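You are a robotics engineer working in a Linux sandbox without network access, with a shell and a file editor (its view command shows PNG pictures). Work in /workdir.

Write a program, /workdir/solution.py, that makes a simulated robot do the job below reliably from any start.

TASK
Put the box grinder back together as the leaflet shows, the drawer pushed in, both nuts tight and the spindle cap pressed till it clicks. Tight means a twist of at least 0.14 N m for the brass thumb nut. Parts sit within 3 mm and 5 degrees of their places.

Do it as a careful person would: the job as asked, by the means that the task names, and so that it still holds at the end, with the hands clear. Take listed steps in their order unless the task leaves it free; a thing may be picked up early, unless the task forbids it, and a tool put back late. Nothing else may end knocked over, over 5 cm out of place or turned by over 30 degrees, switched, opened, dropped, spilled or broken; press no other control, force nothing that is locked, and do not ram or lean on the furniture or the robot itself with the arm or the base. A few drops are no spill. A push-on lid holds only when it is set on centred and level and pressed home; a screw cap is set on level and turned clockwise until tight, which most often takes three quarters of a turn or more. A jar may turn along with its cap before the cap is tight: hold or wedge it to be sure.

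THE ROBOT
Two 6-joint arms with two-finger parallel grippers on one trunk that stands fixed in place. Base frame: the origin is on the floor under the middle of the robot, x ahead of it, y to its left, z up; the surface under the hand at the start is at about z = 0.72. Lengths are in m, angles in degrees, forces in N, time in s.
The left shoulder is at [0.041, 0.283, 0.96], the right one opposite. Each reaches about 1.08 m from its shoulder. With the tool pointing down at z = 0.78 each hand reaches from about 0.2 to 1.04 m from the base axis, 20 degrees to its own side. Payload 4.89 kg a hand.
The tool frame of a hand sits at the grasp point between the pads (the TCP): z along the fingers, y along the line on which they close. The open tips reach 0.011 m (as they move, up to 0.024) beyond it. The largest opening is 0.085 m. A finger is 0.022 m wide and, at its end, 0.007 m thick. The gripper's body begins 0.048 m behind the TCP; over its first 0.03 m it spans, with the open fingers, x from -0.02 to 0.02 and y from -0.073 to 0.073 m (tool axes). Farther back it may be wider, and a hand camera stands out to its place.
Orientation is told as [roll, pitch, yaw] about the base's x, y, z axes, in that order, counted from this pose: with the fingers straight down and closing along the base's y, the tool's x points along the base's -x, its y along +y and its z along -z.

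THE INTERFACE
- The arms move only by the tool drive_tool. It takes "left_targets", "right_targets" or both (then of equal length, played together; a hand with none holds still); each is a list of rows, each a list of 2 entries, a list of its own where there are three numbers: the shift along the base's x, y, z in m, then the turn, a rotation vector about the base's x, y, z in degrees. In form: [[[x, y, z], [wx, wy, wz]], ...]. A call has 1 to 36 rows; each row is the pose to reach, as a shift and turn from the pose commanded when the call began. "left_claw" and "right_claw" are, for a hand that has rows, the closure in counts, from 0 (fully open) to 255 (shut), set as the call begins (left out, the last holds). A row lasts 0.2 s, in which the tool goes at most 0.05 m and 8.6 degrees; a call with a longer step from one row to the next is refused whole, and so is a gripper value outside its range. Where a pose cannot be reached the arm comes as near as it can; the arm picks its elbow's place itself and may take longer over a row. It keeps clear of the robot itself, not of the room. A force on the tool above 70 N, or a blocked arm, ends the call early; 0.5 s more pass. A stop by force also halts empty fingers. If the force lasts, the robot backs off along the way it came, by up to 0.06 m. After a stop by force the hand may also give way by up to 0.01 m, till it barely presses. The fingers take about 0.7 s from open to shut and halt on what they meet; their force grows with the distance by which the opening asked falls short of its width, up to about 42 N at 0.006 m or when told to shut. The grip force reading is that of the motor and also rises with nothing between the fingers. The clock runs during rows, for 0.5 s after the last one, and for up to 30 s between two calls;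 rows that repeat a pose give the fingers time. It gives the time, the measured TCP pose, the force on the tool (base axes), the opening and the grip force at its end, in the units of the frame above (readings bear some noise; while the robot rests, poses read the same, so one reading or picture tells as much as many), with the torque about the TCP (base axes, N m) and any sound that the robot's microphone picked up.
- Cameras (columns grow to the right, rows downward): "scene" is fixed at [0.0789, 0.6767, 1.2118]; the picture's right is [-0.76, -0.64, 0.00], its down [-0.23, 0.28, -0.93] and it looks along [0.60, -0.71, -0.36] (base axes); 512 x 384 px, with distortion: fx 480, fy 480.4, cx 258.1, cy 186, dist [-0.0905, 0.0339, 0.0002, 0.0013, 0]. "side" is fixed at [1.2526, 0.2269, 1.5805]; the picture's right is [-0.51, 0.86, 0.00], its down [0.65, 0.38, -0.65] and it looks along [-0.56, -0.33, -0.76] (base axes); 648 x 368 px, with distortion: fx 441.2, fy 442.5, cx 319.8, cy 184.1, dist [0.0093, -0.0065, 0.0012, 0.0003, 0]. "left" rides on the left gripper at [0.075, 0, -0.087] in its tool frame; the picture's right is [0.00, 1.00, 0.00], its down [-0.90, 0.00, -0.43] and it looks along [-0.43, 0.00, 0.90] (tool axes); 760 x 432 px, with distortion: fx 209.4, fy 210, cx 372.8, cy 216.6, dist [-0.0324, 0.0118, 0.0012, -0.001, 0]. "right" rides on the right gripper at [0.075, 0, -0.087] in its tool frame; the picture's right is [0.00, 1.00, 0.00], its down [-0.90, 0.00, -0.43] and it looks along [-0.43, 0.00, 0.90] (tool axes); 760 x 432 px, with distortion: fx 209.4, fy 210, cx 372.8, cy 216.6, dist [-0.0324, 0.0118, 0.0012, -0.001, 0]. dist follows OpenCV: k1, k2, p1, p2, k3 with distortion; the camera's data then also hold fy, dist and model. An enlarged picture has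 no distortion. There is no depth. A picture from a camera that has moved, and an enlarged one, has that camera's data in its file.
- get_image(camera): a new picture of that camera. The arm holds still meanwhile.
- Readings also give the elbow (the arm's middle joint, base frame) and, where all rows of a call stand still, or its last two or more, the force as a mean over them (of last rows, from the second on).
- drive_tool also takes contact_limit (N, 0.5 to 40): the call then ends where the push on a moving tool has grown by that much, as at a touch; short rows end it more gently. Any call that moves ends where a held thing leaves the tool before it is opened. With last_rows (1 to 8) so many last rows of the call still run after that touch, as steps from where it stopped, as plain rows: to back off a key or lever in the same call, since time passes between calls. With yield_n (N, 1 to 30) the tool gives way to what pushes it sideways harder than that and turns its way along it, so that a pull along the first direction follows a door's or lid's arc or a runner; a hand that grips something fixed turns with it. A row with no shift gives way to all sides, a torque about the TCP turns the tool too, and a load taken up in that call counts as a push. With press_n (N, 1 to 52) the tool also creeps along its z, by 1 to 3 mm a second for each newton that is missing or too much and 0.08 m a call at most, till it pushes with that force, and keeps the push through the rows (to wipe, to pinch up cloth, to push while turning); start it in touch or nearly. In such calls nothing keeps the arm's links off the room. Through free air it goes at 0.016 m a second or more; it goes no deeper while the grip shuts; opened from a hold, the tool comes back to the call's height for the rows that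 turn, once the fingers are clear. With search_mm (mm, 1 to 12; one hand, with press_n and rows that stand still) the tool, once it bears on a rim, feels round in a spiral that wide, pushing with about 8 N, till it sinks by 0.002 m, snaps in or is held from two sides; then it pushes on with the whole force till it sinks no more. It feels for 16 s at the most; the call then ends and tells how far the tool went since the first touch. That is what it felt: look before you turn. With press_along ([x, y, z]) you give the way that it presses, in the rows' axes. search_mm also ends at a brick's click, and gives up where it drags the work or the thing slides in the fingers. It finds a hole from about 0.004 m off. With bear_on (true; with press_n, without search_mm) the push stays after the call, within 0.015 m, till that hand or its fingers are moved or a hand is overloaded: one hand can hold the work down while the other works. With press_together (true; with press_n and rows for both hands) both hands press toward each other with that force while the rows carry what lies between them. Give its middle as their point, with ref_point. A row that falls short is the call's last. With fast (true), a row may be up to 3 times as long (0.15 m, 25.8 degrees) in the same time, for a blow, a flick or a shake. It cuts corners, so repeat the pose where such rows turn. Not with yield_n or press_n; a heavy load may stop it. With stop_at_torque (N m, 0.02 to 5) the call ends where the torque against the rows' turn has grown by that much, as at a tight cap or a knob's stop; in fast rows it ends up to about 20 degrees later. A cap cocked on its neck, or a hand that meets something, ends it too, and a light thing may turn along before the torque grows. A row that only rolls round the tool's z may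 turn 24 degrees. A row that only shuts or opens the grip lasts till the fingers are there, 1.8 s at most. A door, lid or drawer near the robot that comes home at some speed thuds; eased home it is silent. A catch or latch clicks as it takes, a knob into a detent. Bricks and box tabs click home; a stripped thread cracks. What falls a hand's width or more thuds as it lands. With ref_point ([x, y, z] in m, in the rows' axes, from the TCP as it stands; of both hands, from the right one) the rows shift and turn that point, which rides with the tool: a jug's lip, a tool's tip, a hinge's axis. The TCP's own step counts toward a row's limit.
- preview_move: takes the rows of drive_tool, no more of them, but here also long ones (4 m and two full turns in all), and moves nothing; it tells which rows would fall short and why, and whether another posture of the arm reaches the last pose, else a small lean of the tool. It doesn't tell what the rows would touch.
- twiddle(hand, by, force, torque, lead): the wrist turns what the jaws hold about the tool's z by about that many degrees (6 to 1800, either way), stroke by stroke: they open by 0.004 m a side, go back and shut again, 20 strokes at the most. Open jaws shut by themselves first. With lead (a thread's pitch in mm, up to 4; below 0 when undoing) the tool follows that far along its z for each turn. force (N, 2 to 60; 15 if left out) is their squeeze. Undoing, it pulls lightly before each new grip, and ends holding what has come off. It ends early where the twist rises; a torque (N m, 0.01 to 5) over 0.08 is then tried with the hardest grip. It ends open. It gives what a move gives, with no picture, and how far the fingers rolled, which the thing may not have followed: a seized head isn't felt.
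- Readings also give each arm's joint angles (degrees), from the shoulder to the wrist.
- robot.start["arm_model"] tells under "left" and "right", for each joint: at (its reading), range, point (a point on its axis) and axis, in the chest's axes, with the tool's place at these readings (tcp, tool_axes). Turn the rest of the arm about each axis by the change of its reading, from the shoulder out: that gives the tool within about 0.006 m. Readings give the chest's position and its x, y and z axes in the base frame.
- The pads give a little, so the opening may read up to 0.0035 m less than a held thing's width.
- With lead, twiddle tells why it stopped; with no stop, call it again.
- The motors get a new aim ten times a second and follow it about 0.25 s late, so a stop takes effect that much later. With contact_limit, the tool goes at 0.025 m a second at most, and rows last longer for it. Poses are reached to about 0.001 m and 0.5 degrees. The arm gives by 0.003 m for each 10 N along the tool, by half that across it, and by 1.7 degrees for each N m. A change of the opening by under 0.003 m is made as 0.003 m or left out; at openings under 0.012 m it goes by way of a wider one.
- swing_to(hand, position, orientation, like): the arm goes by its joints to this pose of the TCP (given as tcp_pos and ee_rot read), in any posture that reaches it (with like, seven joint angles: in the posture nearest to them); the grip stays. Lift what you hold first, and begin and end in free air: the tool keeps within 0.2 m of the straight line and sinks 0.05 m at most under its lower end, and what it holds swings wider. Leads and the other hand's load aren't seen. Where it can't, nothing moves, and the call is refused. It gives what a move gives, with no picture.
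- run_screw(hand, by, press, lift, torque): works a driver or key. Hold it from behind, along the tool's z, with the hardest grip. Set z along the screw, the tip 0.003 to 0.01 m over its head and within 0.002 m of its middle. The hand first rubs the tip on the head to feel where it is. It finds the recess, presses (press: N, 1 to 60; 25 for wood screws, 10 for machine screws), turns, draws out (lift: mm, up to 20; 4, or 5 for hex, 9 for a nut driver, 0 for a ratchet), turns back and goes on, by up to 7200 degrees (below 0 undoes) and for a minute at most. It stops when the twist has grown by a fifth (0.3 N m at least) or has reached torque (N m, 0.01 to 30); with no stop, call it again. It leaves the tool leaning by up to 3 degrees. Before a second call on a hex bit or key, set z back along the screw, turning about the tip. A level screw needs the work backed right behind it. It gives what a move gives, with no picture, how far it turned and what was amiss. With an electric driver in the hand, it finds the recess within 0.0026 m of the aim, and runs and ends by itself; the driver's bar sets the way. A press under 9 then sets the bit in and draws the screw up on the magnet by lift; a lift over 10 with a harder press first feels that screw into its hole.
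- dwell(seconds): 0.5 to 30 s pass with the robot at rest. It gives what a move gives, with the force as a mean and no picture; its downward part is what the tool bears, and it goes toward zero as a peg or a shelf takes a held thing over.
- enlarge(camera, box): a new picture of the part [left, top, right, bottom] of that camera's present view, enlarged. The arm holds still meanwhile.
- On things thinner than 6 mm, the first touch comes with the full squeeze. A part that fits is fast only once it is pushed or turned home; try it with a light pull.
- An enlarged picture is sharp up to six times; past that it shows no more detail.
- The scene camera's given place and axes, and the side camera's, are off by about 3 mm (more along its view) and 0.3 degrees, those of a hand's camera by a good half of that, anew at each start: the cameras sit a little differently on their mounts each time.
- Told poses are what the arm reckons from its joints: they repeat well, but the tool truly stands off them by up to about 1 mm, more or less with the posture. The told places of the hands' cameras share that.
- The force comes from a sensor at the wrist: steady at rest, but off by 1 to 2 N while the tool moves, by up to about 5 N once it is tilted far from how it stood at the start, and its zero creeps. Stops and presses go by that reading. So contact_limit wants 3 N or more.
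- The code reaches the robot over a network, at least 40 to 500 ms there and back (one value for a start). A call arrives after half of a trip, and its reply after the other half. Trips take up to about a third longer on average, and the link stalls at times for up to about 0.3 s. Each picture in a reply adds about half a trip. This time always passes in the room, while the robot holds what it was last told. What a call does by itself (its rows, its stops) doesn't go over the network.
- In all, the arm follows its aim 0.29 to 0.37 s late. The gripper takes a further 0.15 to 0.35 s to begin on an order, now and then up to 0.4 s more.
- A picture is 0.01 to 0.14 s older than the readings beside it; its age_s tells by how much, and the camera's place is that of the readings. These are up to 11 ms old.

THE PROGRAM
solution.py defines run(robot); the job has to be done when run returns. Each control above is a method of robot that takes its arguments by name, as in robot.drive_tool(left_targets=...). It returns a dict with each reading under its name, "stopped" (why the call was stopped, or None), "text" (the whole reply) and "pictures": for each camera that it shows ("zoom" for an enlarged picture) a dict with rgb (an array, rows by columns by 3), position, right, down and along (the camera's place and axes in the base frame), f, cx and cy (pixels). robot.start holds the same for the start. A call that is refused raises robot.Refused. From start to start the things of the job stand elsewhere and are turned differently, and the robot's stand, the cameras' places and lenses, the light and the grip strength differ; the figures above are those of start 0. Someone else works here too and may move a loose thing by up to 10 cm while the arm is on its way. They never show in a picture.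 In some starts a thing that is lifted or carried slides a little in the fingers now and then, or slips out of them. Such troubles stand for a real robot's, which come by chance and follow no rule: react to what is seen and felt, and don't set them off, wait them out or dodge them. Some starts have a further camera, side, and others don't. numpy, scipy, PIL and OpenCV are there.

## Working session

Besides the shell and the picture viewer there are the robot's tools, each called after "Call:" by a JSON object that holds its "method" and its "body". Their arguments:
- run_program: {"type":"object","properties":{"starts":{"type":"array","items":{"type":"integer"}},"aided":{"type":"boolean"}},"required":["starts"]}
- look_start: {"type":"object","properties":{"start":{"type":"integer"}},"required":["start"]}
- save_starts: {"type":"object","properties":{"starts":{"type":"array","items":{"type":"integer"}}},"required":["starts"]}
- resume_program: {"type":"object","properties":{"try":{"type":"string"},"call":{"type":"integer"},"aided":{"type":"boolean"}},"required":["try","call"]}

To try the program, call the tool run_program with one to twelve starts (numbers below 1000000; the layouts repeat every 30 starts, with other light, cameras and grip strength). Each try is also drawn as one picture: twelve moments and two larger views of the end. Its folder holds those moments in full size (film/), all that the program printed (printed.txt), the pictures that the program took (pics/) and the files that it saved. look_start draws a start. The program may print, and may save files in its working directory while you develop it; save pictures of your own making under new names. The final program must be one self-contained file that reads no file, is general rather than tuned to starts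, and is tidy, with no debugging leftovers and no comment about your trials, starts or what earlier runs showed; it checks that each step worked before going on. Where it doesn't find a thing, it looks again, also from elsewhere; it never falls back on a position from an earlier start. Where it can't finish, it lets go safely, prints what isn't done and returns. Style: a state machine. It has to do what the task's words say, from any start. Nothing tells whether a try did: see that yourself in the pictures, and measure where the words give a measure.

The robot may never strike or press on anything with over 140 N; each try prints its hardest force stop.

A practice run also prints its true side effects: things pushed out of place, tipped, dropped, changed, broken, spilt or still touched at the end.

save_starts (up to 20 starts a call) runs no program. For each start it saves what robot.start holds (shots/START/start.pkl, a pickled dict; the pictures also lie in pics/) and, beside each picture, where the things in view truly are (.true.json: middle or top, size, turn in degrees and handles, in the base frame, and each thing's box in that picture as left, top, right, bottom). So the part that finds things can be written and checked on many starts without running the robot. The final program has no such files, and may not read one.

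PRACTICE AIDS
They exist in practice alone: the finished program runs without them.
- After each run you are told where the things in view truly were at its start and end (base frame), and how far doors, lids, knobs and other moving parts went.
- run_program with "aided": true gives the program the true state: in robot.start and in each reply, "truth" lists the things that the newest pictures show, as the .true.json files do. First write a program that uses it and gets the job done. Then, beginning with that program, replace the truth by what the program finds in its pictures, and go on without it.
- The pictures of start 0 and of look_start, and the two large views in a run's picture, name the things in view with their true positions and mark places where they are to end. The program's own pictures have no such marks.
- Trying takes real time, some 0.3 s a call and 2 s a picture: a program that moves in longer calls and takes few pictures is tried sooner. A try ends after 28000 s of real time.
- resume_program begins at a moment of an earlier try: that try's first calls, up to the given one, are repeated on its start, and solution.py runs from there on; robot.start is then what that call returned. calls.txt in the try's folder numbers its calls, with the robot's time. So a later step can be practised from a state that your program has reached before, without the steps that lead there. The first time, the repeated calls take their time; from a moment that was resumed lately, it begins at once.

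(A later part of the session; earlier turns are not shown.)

View /workdir/runs/033_start124/film.png

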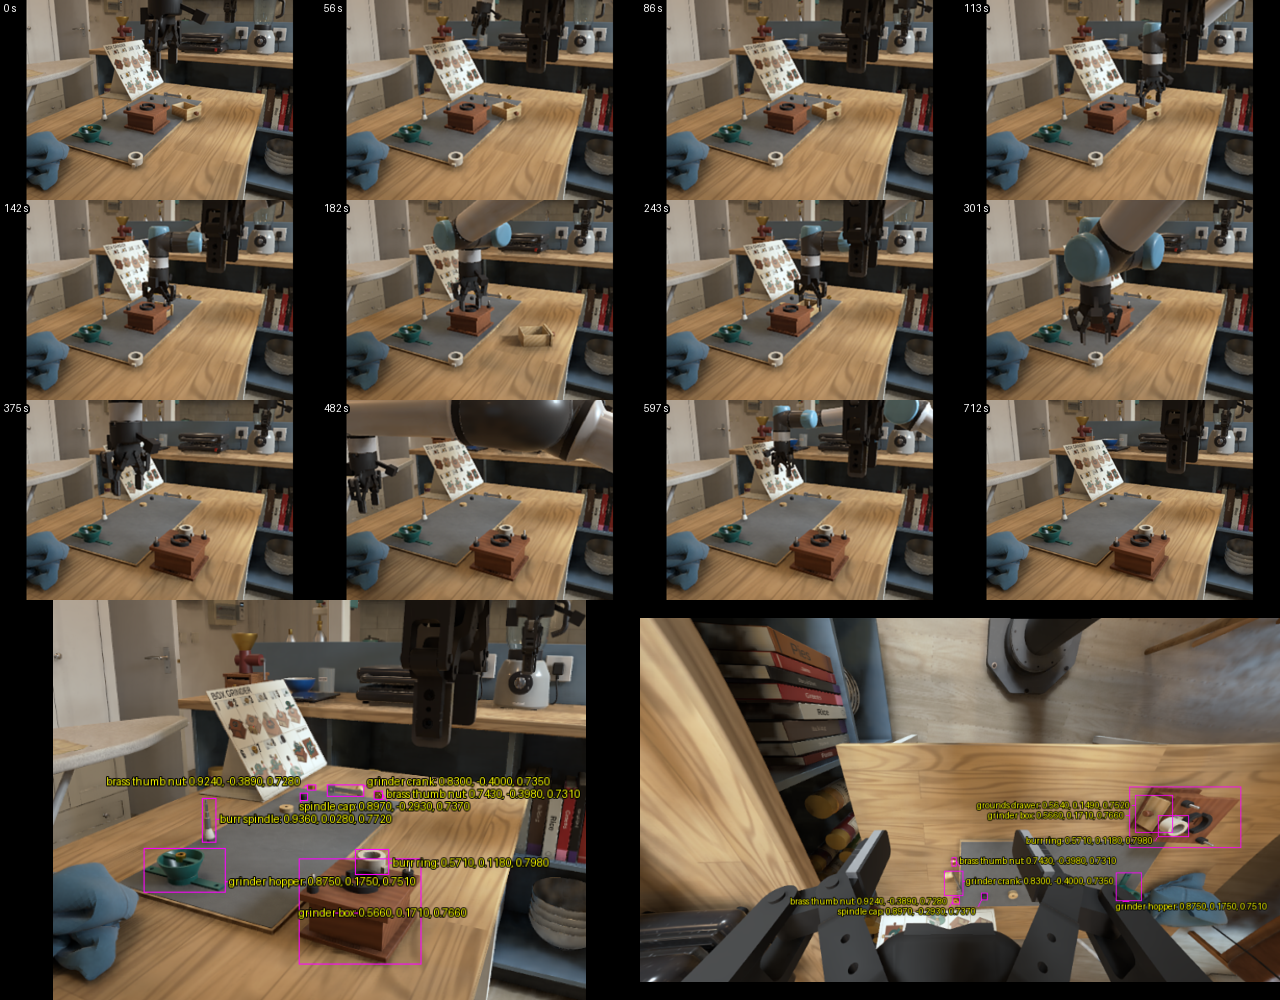

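View /workdir/runs/033_start126/film.png

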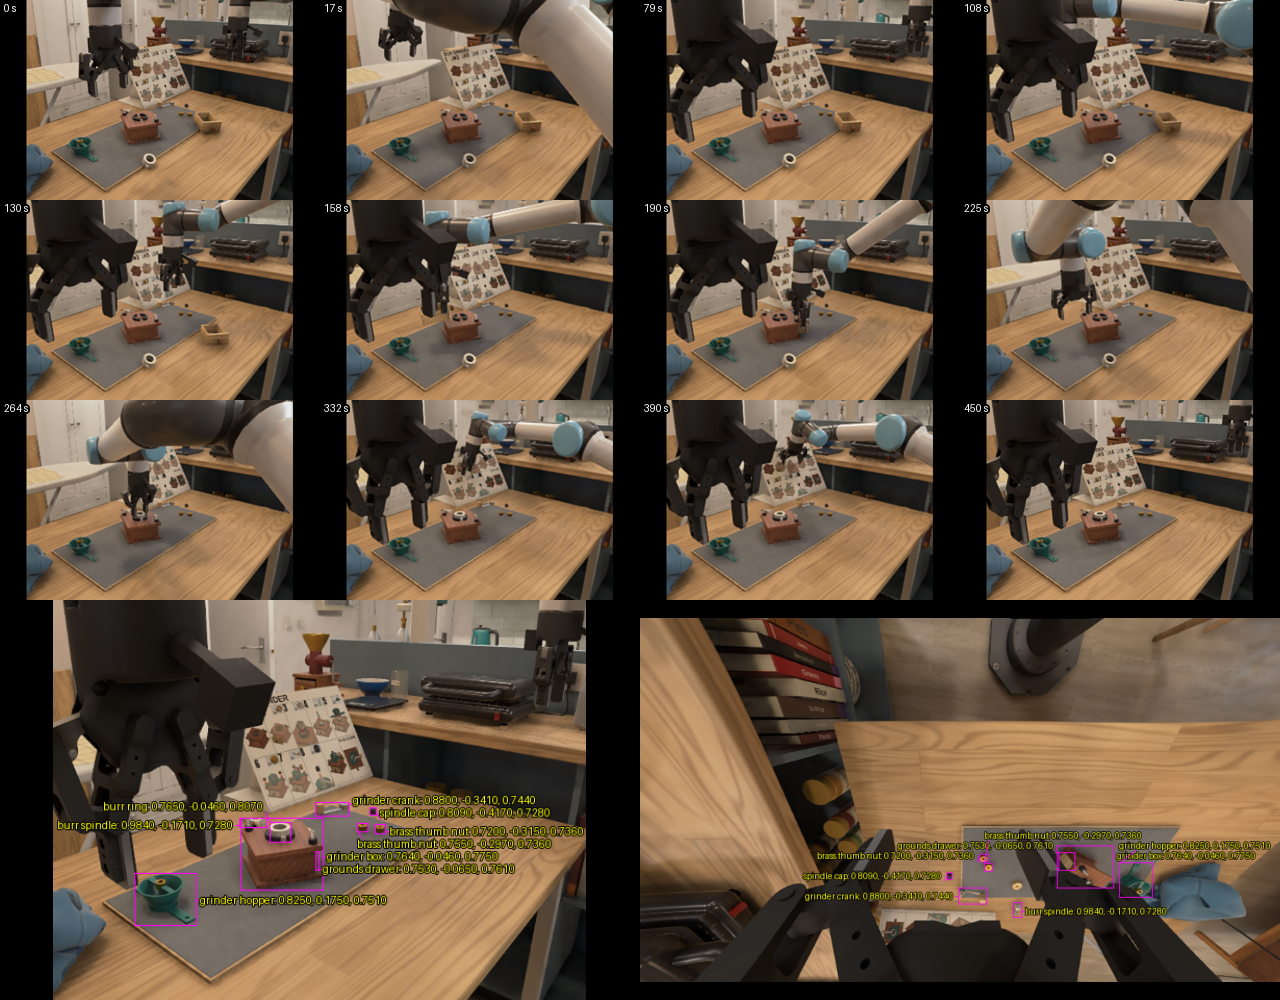

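```bash
cd /workdir; cat src/i_job.py
```

```text
# ---------------------------------------------------------------- the job

ORDER = ('drawer', 'ring', 'spindle', 'hopper', 'first nut', 'second nut', 'crank', 'cap')
FASTENED = ('drawer', 'nut', 'cap')     # parts that need more than being set in their places
MOST_EFFORTS = 14       # picks and troubles with any one part
PITCH = 1.0             # of the studs' thread, mm
RING_NUDGE = MM * np.array([-.4, .3, 0])      # where the collar's bore lies from where the hand's camera sees it, in the tool frame
NUT_TORQUE = .2
NUT_LOOSE = .026        # the opening at which the fingers go round a nut, clear of the hopper
State = enum.Enum('State', 'SURVEY CHOOSE PICK CARRY SET_DOWN INSERT FASTEN VERIFY ALIGN INSPECT RECOVER GIVE_UP FINISH END')


class Job:
    """A state machine: each state is a method that returns the next state, or raises Trouble."""

    def __init__(self, robot):
        self.robot, self.world = robot, World()
        self.arms = [Arm(robot, 'left'), Arm(robot, 'right')]
        self.lookout = Lookout(robot, self.world, self.arms)
        self.planner = Planner(self.world, self.arms)
        self.box = self.world['box']
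        self.arm, self.thing, self.goal = self.arms[0], None, None
        self.clear = None       # while the hand is among things, the free pose that it came from
        self.failed = None      # the state in which the last trouble came up
        self.efforts = collections.Counter()
        self.shunned = []       # holds that did not work, each with the place where the part then was
        self.mishaps = 0        # with the present grip
        self.aligned = False    # the crank has been seen to point the way that the leaflet shows

    def run(self):
        state = State.SURVEY
        while state is not State.END:
            try:
                state = getattr(self, state.name.lower())()
            except (Trouble, self.robot.Refused) as trouble:
                print(f'{state.name.lower()}: {trouble}')
                self.efforts[self.thing] += 1
                hopeless = isinstance(trouble, Lost) or self.efforts[self.thing] > MOST_EFFORTS
                last_steps = {State.GIVE_UP: State.FINISH, State.FINISH: State.END}
                self.failed, state = state, last_steps.get(state, State.GIVE_UP if hopeless else State.RECOVER)

    # ------------------------------------------------------------ states

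    def survey(self):
        """Find the work board and all the parts."""
        for _ in range(3):
            missing = self.lookout.survey()
            if not missing:
                self.lookout.locate(self.box)
                self.world.level_by(self.box.pose[:3, 3])
                return State.CHOOSE
        raise Lost('not found: ' + ', '.join(missing))

    def choose(self):
        """Settle on the next part, or on the box if that stands badly, and measure where it is."""
        thing = next((self.world[name] for name in ORDER if not self.world[name].done), None)
        if thing is None:
            return State.INSPECT if self.aligned else State.ALIGN
        if self.efforts[self.box] < 5 and self.planner.box_should_move():
            thing = self.box
        self.thing = thing
        if self.efforts[thing] > MOST_EFFORTS:
            return State.GIVE_UP
        if thing.host is self.box and thing.kind in FASTENED:
            return State.FASTEN
        if thing.kind == 'crank' and thing.host is None:
            self.lookout.find_square()
        if thing.host is None and (thing is not self.box or self.efforts[thing]):
            self.lookout.locate(thing)
        return State.PICK

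    def pick(self):
        thing = self.thing
        self.efforts[thing] += 1
        shunned = [(arm, i) for arm, i, place in self.shunned if np.linalg.norm(place - thing.middle) < .008]
        arm, i, thing.pose = self.planner.plan_pick(thing, shunned)
        self.shunned.append((arm, i, thing.middle))
        self.arm, hold = self.lookout.use(arm), holds_of(thing.kind)[i]
        self.approach(thing.pose @ hold.tool @ pose(-APPROACH * Z), opening_for(hold.width))
        if not self.lookout.recheck(arm, thing):
            raise Trouble(f'the {thing.name} is no longer where it was')
        grasp = thing.pose @ hold.tool
        self.go(grasp @ pose(-.025 * Z))
        self.go(grasp, contact_limit=6)
        miss = apply(inv(grasp), arm.pose[:3, 3]) * [1, 0, 1]
        arm.set_opening(0)
        if abs(arm.width - hold.width + .0015) > .003:
            raise Trouble(f'the fingers did not close on the {thing.name}')
        self.shunned.pop()
        lift = .01 if thing is self.box else SEATS[thing.kind].lead * MM if thing.host else LIFT
        arm.held, thing.host, thing.placing = thing, arm, shifted(inv(hold.tool), -miss)
        self.clear, self.mishaps = shifted(arm.aim, lift * Z), 0
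        self.go(self.clear, contact_limit=25 if thing is self.box else 8)
        self.clear = None
        return State.CARRY

    def carry(self):
        """Bring the held part to its place on the box if the grip allows that, else to where it can be gripped anew."""
        arm = self.arm
        self.goal = self.planner.plan_place(arm, self.lookout.check_grip(arm) and self.mishaps < 3)
        if self.goal.host and not self.lookout.sight_box(arm, self.tool_for(self.goal.pose())[:3, :3]):
            self.lookout.locate(self.box)
            raise Trouble('the box was no longer where it had been')
        self.approach(self.tool_for(self.goal.pose(1)))
        return State.INSERT if self.goal.host else State.SET_DOWN

    def set_down(self):
        arm, thing = self.arm, self.thing
        self.lookout.check_grip(arm)
        self.lower(self.world.headroom(thing.shape, thing.pose))
        if thing is self.box:
            self.lookout.locate(thing)
        return State.CHOOSE

    def insert(self):
        arm, thing = self.arm, self.thing
        self.lookout.recheck(arm, self.box, (.4, .4, .3, .15, .15, .3))
        if not self.mind_grip():
            raise Trouble(f'the {thing.name} does not show between the fingers')
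        self.clear, arm.heard_click = self.tool_for(self.goal.pose(1)), False
        if not (self.slide_in() if thing.kind == 'drawer' else self.sink_in()):
            raise Trouble(f'the {thing.name} does not go in')
        if thing.kind != 'nut':
            self.let_go(self.box)
            thing.placing[2, 3] = max(thing.placing[2, 3], self.goal.placing[2, 3])
        return State.FASTEN if thing.kind in FASTENED else State.VERIFY

    def fasten(self):
        dict(drawer=self.push_drawer, nut=self.tighten_nut, cap=self.press_cap)[self.thing.kind]()
        return State.VERIFY

    def verify(self):
        """See that the part sits in its place."""
        arm, thing, lookout = self.arm, self.thing, self.lookout
        plain = thing.kind not in FASTENED and lookout.recheck(arm, self.box) and lookout.recheck(arm, thing) and sits(thing)
        if not (plain or lookout.inspect(thing) or lookout.inspect(thing)):
            thing.attach(None)
            raise Trouble(f'the {thing.name} does not show on the box')
        if not sits(thing) or thing.kind in FASTENED and not thing.fast:
            raise Trouble(f'the {thing.name} is not yet home')
        thing.done = True
        return State.CHOOSE

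    def align(self):
        """Turn the crank till it points the way that the leaflet shows."""
        self.thing = crank = self.world['crank']
        self.lookout.find_crank()
        off = heading(crank.placing[:3, 0])
        self.aligned = abs(off) < 2.5
        if not self.aligned:
            self.efforts[crank] += 1
            self.lead_crank(np.clip(-off, -70, 70))
        return State.CHOOSE if self.efforts[crank] <= MOST_EFFORTS else State.GIVE_UP

    def inspect(self):
        """The drawer is the only part that nothing holds: see that it has stayed in."""
        self.thing = drawer = self.world['drawer']
        drawer.done = not self.lookout.inspect(drawer) or sits(drawer)
        return State.FINISH if drawer.done else State.CHOOSE

    def recover(self):
        """Get the hand free, and go on from how things now stand."""
        thing = self.thing
        self.withdraw()
        if thing is None:
            return State.SURVEY
        if self.box.pose is None:
            self.lookout.locate(self.box)
        if self.arm.held:
            self.mishaps += 1
            return State.CARRY
        if thing.host is None and self.failed is State.INSERT:
            thing.attach(self.box)
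        if thing.host is self.box and self.failed in (State.PICK, State.INSERT, State.FASTEN):
            return State.VERIFY
        if thing.host is None and thing.pose is not None:
            thing.pose = self.world.resting(thing.shape, thing.pose)
        return State.CHOOSE

    def give_up(self):
        """Put down whatever is held."""
        arm = self.arm
        self.withdraw()
        if arm.held:
            with contextlib.suppress(Trouble):
                self.approach(self.tool_for(self.planner.plan_place(arm, False).pose(1)))
        if arm.held:
            self.lower(self.world.headroom(arm.held.shape, arm.held.pose))
        return State.FINISH

    def finish(self):
        undone = [name for name in ORDER if not self.world[name].done] + ['the turn of the crank'] * (not self.aligned)
        print('not done: ' + ', '.join(undone) if undone else 'the grinder is together')
        for arm in self.arms:
            self.lookout.park(arm)
        return State.END

    # ------------------------------------------------------------ putting in

    def shortfall(self):
        """How far the held part still has to go into its seat, in mm."""
        return (self.goal.placing - inv(self.box.pose) @ self.thing.pose)[:3, 3] @ SEATS[self.thing.kind].way / MM

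    def mind_grip(self):
        """Measure the grip once more; tells whether the part shows. One that has slid far needs a new plan."""
        thing = self.thing
        planned = apply(thing.placing, thing.shape.hull)
        shows = self.lookout.check_grip(self.arm)
        if np.abs(apply(thing.placing, thing.shape.hull) - planned).max() > .002:
            raise Trouble(f'the {thing.name} has slid in the fingers')
        return shows

    def slide_in(self):
        """Bring the drawer up to the opening, try it a little to all sides if it butts, and let the walls guide it."""
        arm, seat, axes = self.arm, SEATS['drawer'], self.box.pose[:3, :3] * MM
        before = self.box.pose @ pose(MM * (seat.places[0] - (seat.entry + 4) * Y))
        self.go(self.tool_for(shifted(before, axes @ (1.5 * Z))), contact_limit=6)
        for side, up in ((0, 0), (.8, 0), (-.8, 0), (0, -.9), (0, .9), (1.4, -.6), (-1.4, -.6)):
            self.go(self.tool_for(shifted(before, axes @ [side, 0, up])), speed=.02)
            if not arm.move(shifted(arm.aim, axes @ (14 * Y)), speed=.005, contact_limit=4.5, yield_n=2):
                arm.move(shifted(arm.aim, axes @ (self.shortfall() * Y)), speed=.015, contact_limit=7, yield_n=2)
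                return self.shortfall() < seat.short
            if side == 0:
                self.mind_grip()
        return False

    def sink_in(self):
        """Lower the held part into its seat. Where it bears on a rim, try it a little to all sides, then feel round for the way in."""
        arm, seat, up = self.arm, SEATS[self.thing.kind], self.box.pose[:3, 2] * MM
        nudge, left = pose(RING_NUDGE * (self.thing.kind == 'ring')), seat.entry + 2
        for size, way in [(0, 0)] + [(size, way) for size in (.6, 1.1) for way in range(0, 720, 144)]:
            aim = shifted(self.tool_for(self.goal.pose()) @ nudge, size * MM * turn((way + 72 * size) * Z) @ X)
            self.go(shifted(aim, (left + 2) * up), contact_limit=8)
            arm.move(shifted(aim, -up), speed=.007, contact_limit=4)
            left = self.shortfall()
            if left <= seat.short:
                return True
            if size == 0 or way == 576:
                self.mind_grip()
        for force in (8, 12, 18):
            self.hold_still(press_n=force, search_mm=3, press_along=unit(-up).tolist())
            if self.shortfall() > seat.short:
                arm.move(shifted(arm.aim, -(self.shortfall() + 1) * up), speed=.007, contact_limit=4)
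            if self.shortfall() <= seat.short:
                return True
        return False

    # ------------------------------------------------------------ fastening

    def push_drawer(self):
        """Push on the knob with the shut fingers."""
        drawer = self.thing
        out = max(0, SEATS['drawer'].places[0][1] - drawer.placing[1, 3] / MM)
        touch = pose(MM * (SEATS['drawer'].places[0] + np.array([0, -KNOB_END - 11, 16])) + tip_reach(0) * Z)
        tool, = self.take_up([[touch @ pose(R=turn(yaw * Z) @ DOWN)] for yaw in (90, 270)], 0, MM * np.array([0, -out - 12, 50]))
        way = self.box.pose[:3, 1] * MM
        self.go(shifted(tool, -(out + 12) * way), contact_limit=5)
        self.go(shifted(tool, -4 * way), contact_limit=5)
        self.arm.move(shifted(tool, 2.5 * way), speed=.005, contact_limit=3)
        drawer.placing, drawer.fast = pose(np.array(SEATS['drawer'].places[0]) * MM), True
        self.go(shifted(tool, -10 * way))
        self.leave(shifted(tool, .07 * Z - 10 * way))
        self.arm.set_opening(OPEN)

    def tighten_nut(self):
        """Turn it down stroke by stroke, till two fresh grips in a row meet the torque."""
        nut, hold, seat = self.thing, holds_of('nut')[0], SEATS['nut']
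        if not self.arm.held:
            tools = [[pose(nut.placing[:3, 3], turn(yaw * Z)) @ hold.tool] for yaw in seat.yaws]
            self.go(*self.take_up(tools, opening_for(hold.width), APPROACH * Z), contact_limit=5)
        arm = self.arm
        nut.attach(self.box)
        arm.held = None
        yaw = heading((inv(self.box.pose) @ arm.aim @ inv(hold.tool))[:3, 0])
        nut.placing = pose(nut.placing[:3, 3], turn(yaw * Z))
        home, met = seat.places[0][2] * MM, 0
        start, end = self.planner.plan_sweep(arm, nut, shifted(nut.pose, (home - nut.placing[2, 3]) * Z) @ hold.tool, NUT_LOOSE)
        for _ in range(int(8 * 360 / (end - start))):
            arm.roll(nut.pose @ hold.tool, start, NUT_LOOSE)
            stopped = arm.roll(nut.pose @ hold.tool, end, 0, stop_at_torque=NUT_TORQUE)
            if abs(arm.width - hold.width) > .003:
                raise Trouble(f'the fingers did not close on the {nut.name}')
            met = met + 1 if 'torque' in (stopped or '') else 0
            nut.fast = met == 2
            if nut.fast:
                break
            nut.placing[2, 3] = max(home, nut.placing[2, 3] - PITCH * MM * (end - start) / 360)
        arm.set_opening(NUT_LOOSE)
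        self.leave(arm.aim @ pose(-APPROACH * Z))

    def press_cap(self):
        """Press on its top with the shut fingers."""
        cap = self.thing
        top = cap.placing[:3, 3] + CAP_HEIGHT * MM * Z + tip_reach(0) * Z
        tool, = self.take_up([[pose(top, turn(yaw * Z) @ DOWN)] for yaw in range(0, 360, 15)], 0, .03 * Z)
        arm = self.arm
        arm.move(tool, contact_limit=4)
        for rows, force in ((15, 40), (30, 52)):
            self.hold_still(rows, press_n=force)
            cap.fast = any(arm.heard_click for arm in self.arms)
            if cap.fast:
                break
        cap.placing[2, 3] = SEATS['cap'].places[0][2] * MM
        arm.move(shifted(arm.aim, .02 * Z), speed=.05)      # the arm has given under the push, so this falls short
        self.leave(shifted(tool, APPROACH * Z))
        arm.set_opening(OPEN)

    def lead_crank(self, swing):
        """Lead the knob round between loose fingers. Shutting them at the end sets it exactly."""
        crank = self.thing
        hub, width = crank.placing[:3, 3], GRIPS['crank'][1].width * MM
        level = pose(hub, turn(heading(crank.placing[:3, 0]) * Z))
        tools = [level @ hold.tool for hold in holds_of('crank') if hold.width == width and hold.cost < 3 and abs(hold.tool[1, 1]) > .99]
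        arcs = [[turned(tool, turn(a * Z), hub) for a in np.linspace(0, swing, int(abs(swing) / 5) + 2)] for tool in tools]
        arc = self.take_up(arcs, opening_for(width), APPROACH * Z)
        self.go(arc[0], contact_limit=5)
        self.clear = shifted(arc[-1], APPROACH * Z)
        if self.arm.follow(arc + arc[-1:], contact_limit=6):
            raise Trouble('the crank does not turn')
        self.arm.set_opening(width - .002)
        self.arm.set_opening(opening_for(width))
        crank.placing = turned(crank.placing, turn(swing * Z), hub)
        self.leave(self.clear)

    # ------------------------------------------------------------ small moves

    def tool_for(self, T):
        """The tool pose that has the held thing at T."""
        return T @ inv(self.arm.held.placing)

    def go(self, T, **options):
        stopped = self.arm.move(T, **options)
        if stopped:
            raise Trouble(f'the {self.arm.name} arm was stopped: {stopped}')

    def hold_still(self, rows=2, **options):
        return self.arm.follow([self.arm.aim] * rows, **options)

    def approach(self, T, opening=None):
        travel(self.world, self.arm, T, opening)
        self.clear = T

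    def leave(self, T):
        self.go(T, speed=.08)
        self.clear = None

    def take_up(self, paths, opening, away):
        """Bring a hand near the start of the handiest of some tool paths, given in the box's frame, and return that path."""
        arm, path = self.planner.plan_reach(self.arm, self.thing, paths, opening, away)
        self.arm = self.lookout.use(arm)
        self.approach(self.box.pose @ shifted(path[0], away), opening)
        return [self.box.pose @ T for T in path]

    def let_go(self, host):
        arm = self.arm
        arm.held.attach(host)
        arm.held = None
        arm.set_opening(opening_for(arm.width))
        self.leave(arm.aim @ pose(-APPROACH * Z))

    def lower(self, height):
        """Set the held thing down on what lies about this far below it."""
        arm, thing, start = self.arm, self.arm.held, self.arm.aim
        for width in (arm.width, opening_for(arm.width)):
            height = min(height, self.world.headroom(gripper_shape(round(width / MM)), start) - .002)
        if height < .005 or not arm.move(shifted(start, (.004 - height) * Z), contact_limit=4):
            arm.move(shifted(start, -(height + .002) * Z), speed=.005, contact_limit=3)
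        self.let_go(None)
        thing.pose = self.world.resting(thing.shape, thing.pose)

    def withdraw(self):
        """Take the hand straight back to where it was last free. A part that sticks is left where it is."""
        arm, clear = self.arm, self.clear
        self.clear = None
        if arm.held and clear is not None and arm.move(clear, contact_limit=25 if arm.held is self.box else 8):
            near_box = np.linalg.norm((arm.held.middle - self.box.middle)[:2]) < .1 and arm.held is not self.box
            self.let_go(self.box if near_box else None)
        elif not arm.held and clear is not None:
            arm.set_opening(opening_for(arm.width))
            arm.move(clear, contact_limit=8)
        if not arm.held:
            arm.set_opening(OPEN)


def run(robot):
    Job(robot).run()
```

```bash
cd /workdir && cat src/h_plan.py
```

```text
# ---------------------------------------------------------------- planning grips and places

Grip = collections.namedtuple('Grip', 'point width spins depth cost')
Hold = collections.namedtuple('Hold', 'tool width cost')
Seat = collections.namedtuple('Seat', 'places yaws way entry lead short lean')

# Where a part may be pinched: a point and the width there, the turns of the closing line about the part's z,
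# and how far the finger tips reach past the point (mm, degrees).
GRIPS = dict(box=[Grip((0, 0, 73.5), 55.7, [a + b for a in (0, 180) for b in range(-45, 46, 15)], 4.5, 0)],
             drawer=[Grip((0, -18, 32), 70, (90, 270), 7, 0)],
             ring=[Grip((0, 0, 16), 40, range(15, 180, 30), 4, 0), Grip((0, 0, 10), 40, (90,), 4, 2),
                   Grip((0, 0, 6), 40, (15, 165), 4, 3)],
             spindle=[Grip((0, 0, 40), 13, (0,), 6, 0), Grip((0, 0, 45), 13, (0,), 5, .5)],
             hopper=[Grip((0, 0, 38), 17, (0,), 5.5, 0)],
             nut=[Grip((0, 0, 9), 21.8, (0,), 5, 0), Grip((0, 0, 6), 21.8, (0,), 3, 2)],
             crank=[Grip((0, 0, 7.5), 17.8, (0, 180), 5, 0), Grip((72, 0, 18), 22, range(0, 360, 15), 6, 2),
                    Grip((72, 0, 10), 22, (0, 180), 5, 3)],
             cap=[Grip((0, 0, 6), 18, (0,), 3.5, 0)])
LOOKS_ALIKE = dict(box=360, drawer=360, ring=180, spindle=15, hopper=180, nut=15, crank=360, cap=15)    # after this turn

# For a part that can't be laid on its side once it lies upside down: its directions that point up
# when it leans far enough to topple there.
TOPPLES = dict(crank=[(.17, y, -.72) for y in (-.67, .67)])

# Where a part belongs in the box's frame, at which turns, and the way in; how far out it first touches, how far out
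# it is clear of everything, and how far out it may be let go (mm); how much the tool may lean from its axis (degrees).
SEATS = dict(drawer=Seat([(0, -21.5, BOX_FLOOR)], (0,), Y, 85, 116, 3, 25),
             ring=Seat([(0, 0, BOX_TOP)], (0, 180), -Z, 10, 36, 1.3, 20),
             spindle=Seat([(0, 0, 58)], range(0, 360, 15), -Z, 20, 45, 1.5, 62),
             hopper=Seat([(0, 0, 77.3)], (45, 225), -Z, 36, 82, 1.3, 20),
             nut=Seat([(STUD, STUD, 81.5), (-STUD, -STUD, 81.5)], range(0, 360, 15), -Z, 12, 50, 7.5, 4),
             crank=Seat([(0, 0, 121.5)], range(0, 360, 90), -Z, 25, 42, 1.3, 20),
             cap=Seat([(0, 0, 137)], range(0, 360, 15), -Z, 9, 31, 3.5, 20))
MOST_TILT = 62          # of the tool, from pointing down
MOST_SWEEP = 160        # of the wrist in one stroke
APPROACH, LIFT = .045, .03


class Goal:
    """A place for a part, in the frame of its host if it has one, and the way out from there."""

    def __init__(self, host, placing, out, cost=0.0):
        self.host, self.placing, self.out, self.cost = host, placing, out, cost

    def pose(self, share=0.0):
        T = shifted(self.placing, share * self.out)
        return self.host.pose @ T if self.host else T


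def opening_for(width):
    return min(OPEN, width + .012)


@functools.lru_cache(None)
def holds_of(kind):
    """The poses of the tool in a part's frame at which it can pinch the part, the handiest first."""
    holds = []
    for grip in GRIPS[kind]:
        leans = (0, 10, -10, 20, -20) if kind in ('box', 'drawer', 'hopper') else np.arange(-180, 180, 7.5 if kind == 'spindle' else 15)
        for spin, lean, side, share in itertools.product(grip.spins, leans, (0, 4, -4), (1, .6, .2)):
            R = turn(spin * Z) @ turn(lean * Y) @ DOWN
            tcp = np.array(grip.point) * MM + R @ [side * MM, 0, grip.depth * share * MM - tip_reach(grip.width * MM)]
            cost = grip.cost + abs(lean) / 40 + abs(side) / 4 + 2 * (1 - share)
            holds.append(Hold(pose(tcp, R), grip.width * MM, cost + (kind == 'ring') * abs(wrap(spin, 180)) / 60))
    return sorted(holds, key=lambda hold: hold.cost)


@functools.lru_cache(None)
def fits_between_pads(kind, i):
    hold = holds_of(kind)[i]
    points = apply(inv(hold.tool), SHAPES[kind].skin)
    return all(gripper_shape(round(width / MM)).distance(points).min() > .7 * MM
               for width in (hold.width + .003, opening_for(hold.width)))


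def can_seat(kind, tool):
    """Whether a part can be put in with the tool at this pose in its frame."""
    on_axis = dict(nut=1.5, crank=20).get(kind, np.inf) * MM
    return angle(tool[:3, 2], -Z) < SEATS[kind].lean and np.hypot(*tool[:2, 3]) < on_axis


def sits(thing):
    """Whether a part on the box is in its place."""
    seat, T = SEATS[thing.kind], thing.placing
    yaw = min(abs(wrap(heading(T[:3, 0]) - yaw)) for yaw in seat.yaws) if len(seat.yaws) <= 2 else 0
    return np.linalg.norm(T[:3, 3] / MM - seat.places, axis=1).min() < 2.3 and max(yaw, angle(T[:3, 2], Z)) < 4


class Planner:
    def __init__(self, world, arms):
        self.world, self.arms = world, arms
        self.hemmed_in = []     # parts that can't be gripped, perhaps for the box

    def room_for(self, *things):
        return Room(self.world, [t for t in self.world.things.values() if t in things or t.host in things])

    def loose_parts(self):
        return [t for t in self.world.things.values() if t.kind in SEATS and t.host is None and t.pose is not None]

    # ------------------------------------------------------------ places

    def seats(self, thing):
        """The poses in which a part may be let go on the box."""
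        seat, box = SEATS[thing.kind], self.world['box']
        if thing.kind == 'drawer':
            return [Goal(box, pose(MM * (seat.places[0] - out * seat.way)), MM * ((out - seat.lead) * seat.way + 2 * Z), (out - 36) / 3)
                    for out in range(36, 47, 2)]
        if thing.kind in ('crank', 'cap'):
            under, top = (self.world['spindle'].placing, .08) if thing.kind == 'crank' else (self.world['crank'].placing, .014)
            place = [*apply(under, top * Z)[:2], seat.places[0][2] * MM]
            return [Goal(box, pose(place, turn(yaw * Z)), seat.lead * MM * Z, abs(yaw) / 90 * (thing.kind == 'crank'))
                    for yaw in wrap(heading(under[:3, 0]) + np.array(seat.yaws))]
        taken = [t.placing[:3, 3] for t in self.world.things.values() if t.kind == thing.kind and t.host is box and t is not thing]
        places = [p for p in np.array(seat.places) * MM if all(np.linalg.norm(p - q) > .03 for q in taken)]
        return [Goal(box, pose(p, turn(yaw * Z)), -seat.way * seat.lead * MM) for p in places for yaw in seat.yaws]

    def plan_of_others(self, thing):
        """Where the other things stand, seen from above."""
        points = self.room_for(thing).points
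        return np.unique(np.round(points[points[:, 2] < self.world.table + .2, :2] / .006), axis=0) * .006

    def level_spots(self, radius, rim):
        """Places on the board, or on the table within some distance of its near edge, with this much level room."""
        x, y = np.mgrid[-.15 - rim:.15:.015, -.3:.301:.015].reshape(2, -1)
        spots = apply(self.world.board, np.stack([x, y, 0 * x], 1))
        spots = spots[np.abs(self.world.off_board(spots)) > radius]
        spots[:, 2] = self.world.floor(spots)
        return spots

    def free_spot(self, thing):
        """A roomy place to set a part down, which both arms reach easily."""
        spots = self.level_spots(thing.shape.radius + .012, thing.shape.radius + .07)
        room = cKDTree(self.plan_of_others(thing)).query(spots[:, :2])[0]
        stretch = np.max([np.linalg.norm((spots - arm.base)[:, :2], axis=1) for arm in self.arms], axis=0)
        return spots[np.argmax(np.minimum(room, .16) - np.maximum(stretch - .76, 0) - .1 * stretch)]

    def rests(self, thing, attitudes):
        """Poses in which to set a part down for a new grip, for some attitudes with their costs."""
        spot, shape, goals = self.free_spot(thing), thing.shape, []
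        for R, cost in attitudes:
            T = self.world.resting(shape, pose(spot - R @ shape.middle, R))
            goals += [Goal(None, shifted(T, drop * MM * Z), LIFT * Z, cost + drop / 2) for drop in (0, 1.5, 3, 4.5)]
        return goals

    def workable(self, B, others, spare=0.0):
        """Whether the drawer has a free way into the box at this pose, and the arms reach the places of all parts."""
        todo = self.loose_parts()
        if any(np.linalg.norm(thing.middle - B[:3, 3]) < .27 + spare for thing in self.hemmed_in):
            return False
        if self.world['drawer'] in todo:
            x, y = ((others - B[:2, 3]) @ B[:2, :2]).T
            if ((np.abs(x) < .062 + spare) & (y < 0) & (y > -.205 - spare)).any():
                return False
        for thing in todo:
            seat = SEATS[thing.kind]
            arm = min(self.arms, key=lambda arm: np.linalg.norm(thing.middle - arm.base))
            for place in seat.places:
                point = apply(B, MM * (place - seat.lead * seat.way + GRIPS[thing.kind][0].point)) + .025 * Z
                if np.hypot(*(point - arm.base)[:2]) > arm.range_at(round(point[2], 2)) - .01 - spare:
                    return False
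        return True

    def box_should_move(self):
        """Whether the box stands badly for the rest of the work, can still be taken by its collar, and has a better place."""
        box = self.world['box']
        if self.world['spindle'].host is box:
            return False
        self.hemmed_in = [thing for thing in self.loose_parts() if not self.can_pick(thing)]
        return not self.workable(box.pose, self.room_for(box, self.world['drawer']).points[:, :2]) and bool(self.box_places())

    def box_places(self, most=6):
        """Poses of the box that suit the rest of the work, the least change first."""
        world, box = self.world, self.world['box']
        others = self.plan_of_others(box)
        in_the_way = self.room_for(box, world['drawer']).points[::3, :2]
        spots = np.vstack([box.pose[:3, 3], self.level_spots(.066, .1)])
        spots = spots[cKDTree(others).query(spots[:, :2])[0] > .085]
        yaws = np.arange(-180, 180, 15)
        costs = np.linalg.norm(spots - box.pose[:3, 3], axis=1) / .04 + np.maximum(np.abs(spots[:, 1]) - .15, 0) / .01
        costs = (costs + 6 * (world.off_board(spots) > 0))[:, None] + np.abs(yaws) / 90
        corners = np.array(list(itertools.product((-.0617, .0617), (-.0617, .0617), (0,))))
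        goals = []
        for i, j in zip(*np.unravel_index(np.argsort(costs, axis=None), costs.shape)):
            B = pose(spots[i], turn((heading(box.pose[:3, 0]) + yaws[j]) * Z))
            beside = np.linalg.norm(np.maximum(np.abs((others - B[:2, 3]) @ B[:2, :2]) - .0617, 0), axis=1).min()
            if np.ptp(world.floor(apply(B, corners))) == 0 and beside > .022 and self.workable(B, in_the_way, .012):
                goals.append(Goal(None, B, .01 * Z, costs[i, j] + max(0, .05 - beside) / .01))
                if len(goals) >= 20 * most:
                    break
        return sorted(goals, key=lambda goal: goal.cost)[:most]

    def choices(self, thing):
        """Lists of goals for a thing, the best first: its own places; then, for a new grip, a roomy spot where it stands upright,
        or lies with its top toward the robot, or leans so far that it topples the right way, or lies as it is."""
        if thing.kind == 'box':
            yield self.box_places()
            return
        yield self.seats(thing)
        if thing.kind != 'spindle':
            yield self.rests(thing, [(turn(yaw * Z), 0) for yaw in range(0, 360, 15)])
        sides = [turn_between(unit(up), Z) for up, _ in RESTS[thing.kind] if abs(up[2]) < .5]
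        flips = (0, 180) if LOOKS_ALIKE[thing.kind] <= 180 else (0,)
        yield self.rests(thing, [(turn((180 + yaw - heading(R[:, 2])) * Z) @ R @ turn(flip * Z), abs(yaw) / 30)
                                 for R in sides for flip in flips for yaw in range(-90, 91, 15)])
        leaning = [turn_between(unit(up), Z) for up in TOPPLES.get(thing.kind, ()) if thing.pose[2, 2] < -.5]
        for attitudes in (leaning, [thing.pose[:3, :3]]):
            yield self.rests(thing, [(turn(yaw * Z) @ R, 0) for R in attitudes for yaw in range(0, 360, 30)])

    # ------------------------------------------------------------ grips

    def strain(self, arm, T, width):
        """How awkward a tool pose is for the arm; inf if it is out of reach or too low."""
        tilt = angle(T[:3, 2], -Z)
        if tilt > MOST_TILT:
            return np.inf
        hull = np.vstack([gripper_shape(round(w / MM)).hull for w in (width, opening_for(width))])
        points = apply(T, hull)
        if (points[:, 2] - self.world.floor(points, .002) < MM + .05 * (tip_reach(width) - hull[:, 2])).any():
            return np.inf
        return (tilt / 35) ** 2 + arm.wrist_turn(T) / 150

    def easiest(self, room, arm, width, options):
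        """Of some options (item, cost, tool poses, wanted clearance), the cheapest free one and its cost."""
        strained = [(cost + self.strain(arm, poses[0], width), item, poses, wanted) for item, cost, poses, wanted in options]
        best = np.inf, None
        for cost, item, poses, wanted in sorted(strained, key=first):
            if cost >= best[0]:
                break
            gap = np.inf if max(map(arm.wrist_turn, poses)) < np.inf else 0
            for T in poses:
                gap = min(gap, room.gap(arm, T, opening_for(width), .012) if gap > MM else 0)
            if gap > MM:
                best = min(best, (cost + max(0, wanted - gap) / .003, item), key=first)
        return best

    def best_goal(self, room, arm, thing, tool, width, goals):
        """The goal to which a part is most easily brought with the tool at this pose in its frame, and the cost."""
        retreat = tool @ pose(-APPROACH * Z)
        options = [(goal, goal.cost, [goal.pose(s) @ tool for s in (0, 1, .5)] + [goal.pose() @ retreat], 0 if goal.host else .01)
                   for goal in goals if not goal.host or can_seat(thing.kind, tool)]
        return self.easiest(room, arm, width, options)

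    def best_pick(self, room, arm, thing, hold):
        """The look-alike pose of a part at which a hold is most easily taken, and the cost."""
        T = thing.pose
        if LOOKS_ALIKE[thing.kind] < 90:
            T = T @ pose(R=turn(heading(T[2, :3]) * Z))
        options = []
        for spin in range(0, 360, LOOKS_ALIKE[thing.kind]):
            alike = T @ pose(R=turn(spin * Z))
            tool = alike @ hold.tool
            ways = (0 * Z, -APPROACH * tool[:3, 2], -APPROACH / 2 * tool[:3, 2], LIFT * Z)
            options.append((alike, 0, [shifted(tool, way) for way in ways], .01))
        return self.easiest(room, arm, hold.width, options)

    def can_pick(self, thing):
        room = self.room_for(thing)
        return any(self.best_pick(room, arm, thing, hold)[1] is not None and fits_between_pads(thing.kind, i)
                   for i, hold in enumerate(holds_of(thing.kind)) for arm in self.arms)

    def plan_pick(self, thing, shunned=()):
        """The arm, the hold and the thing's look-alike pose for a pick that brings the work furthest."""
        room, picks = self.room_for(thing), {}
        for goals in filter(None, self.choices(thing)):
            best, least = (np.inf, None), min(goal.cost for goal in goals)
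            for (i, hold), arm in itertools.product(enumerate(holds_of(thing.kind)), self.arms):
                cost = hold.cost + 2 * np.linalg.norm(thing.middle - arm.base) + 3 * shunned.count((arm, i))
                if cost + least >= best[0] - .3:
                    continue
                if (arm, i) not in picks:
                    picks[arm, i] = self.best_pick(room, arm, thing, hold)
                cost += picks[arm, i][0]
                if cost + least < best[0] and fits_between_pads(thing.kind, i):
                    cost += self.best_goal(room, arm, thing, hold.tool, hold.width, goals)[0]
                    best = min(best, (cost, (arm, i, picks[arm, i][1])), key=first)
            if best[1]:
                return best[1]
        raise Trouble(f'there is no way to take hold of the {thing.name}')

    def plan_place(self, arm, may_seat):
        """Where to bring the held thing, as it now sits between the pads."""
        thing = arm.held
        room = self.room_for(thing)
        for goals in self.choices(thing):
            goal = self.best_goal(room, arm, thing, inv(thing.placing), arm.width, [g for g in goals if may_seat or not g.host])[1]
            if goal:
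                return goal
        raise Trouble(f'there is no place for the {thing.name}')

    def plan_reach(self, near_arm, thing, paths, width, away):
        """The arm, and which of some tool paths in the box's frame, with which to work on a part there."""
        room, B = self.room_for(thing), self.world['box'].pose
        for arm in sorted(self.arms, key=lambda arm: arm is not near_arm):
            options = [(path, turn_size(B @ path[0], arm.pose) / 90, [B @ shifted(T, k * away) for k in (0, 1) for T in path], 0)
                       for path in paths]
            path = self.easiest(room, arm, max(0, width - .012), options)[1]
            if path:
                return arm, path
        raise Trouble(f'there is no way to get at the {thing.name}')

    def plan_sweep(self, arm, thing, tool, width):
        """From which angle to which the tool can roll round a part, starting from this pose."""
        room = self.room_for(thing)

        def free(a):
            T = tool @ pose(R=turn(a * Z))
            return arm.wrist_turn(T) < np.inf and room.gap(arm, T, width) > MM

        back, on = (10 * len(list(itertools.takewhile(free, range(step, 20 * step, step)))) for step in (-10, 10))
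        if back + on < 40:
            raise Trouble(f'there is no room to turn the {thing.name}')
        start = -min(back, max(MOST_SWEEP / 2, MOST_SWEEP - on))
        return start, min(on, start + MOST_SWEEP)
```

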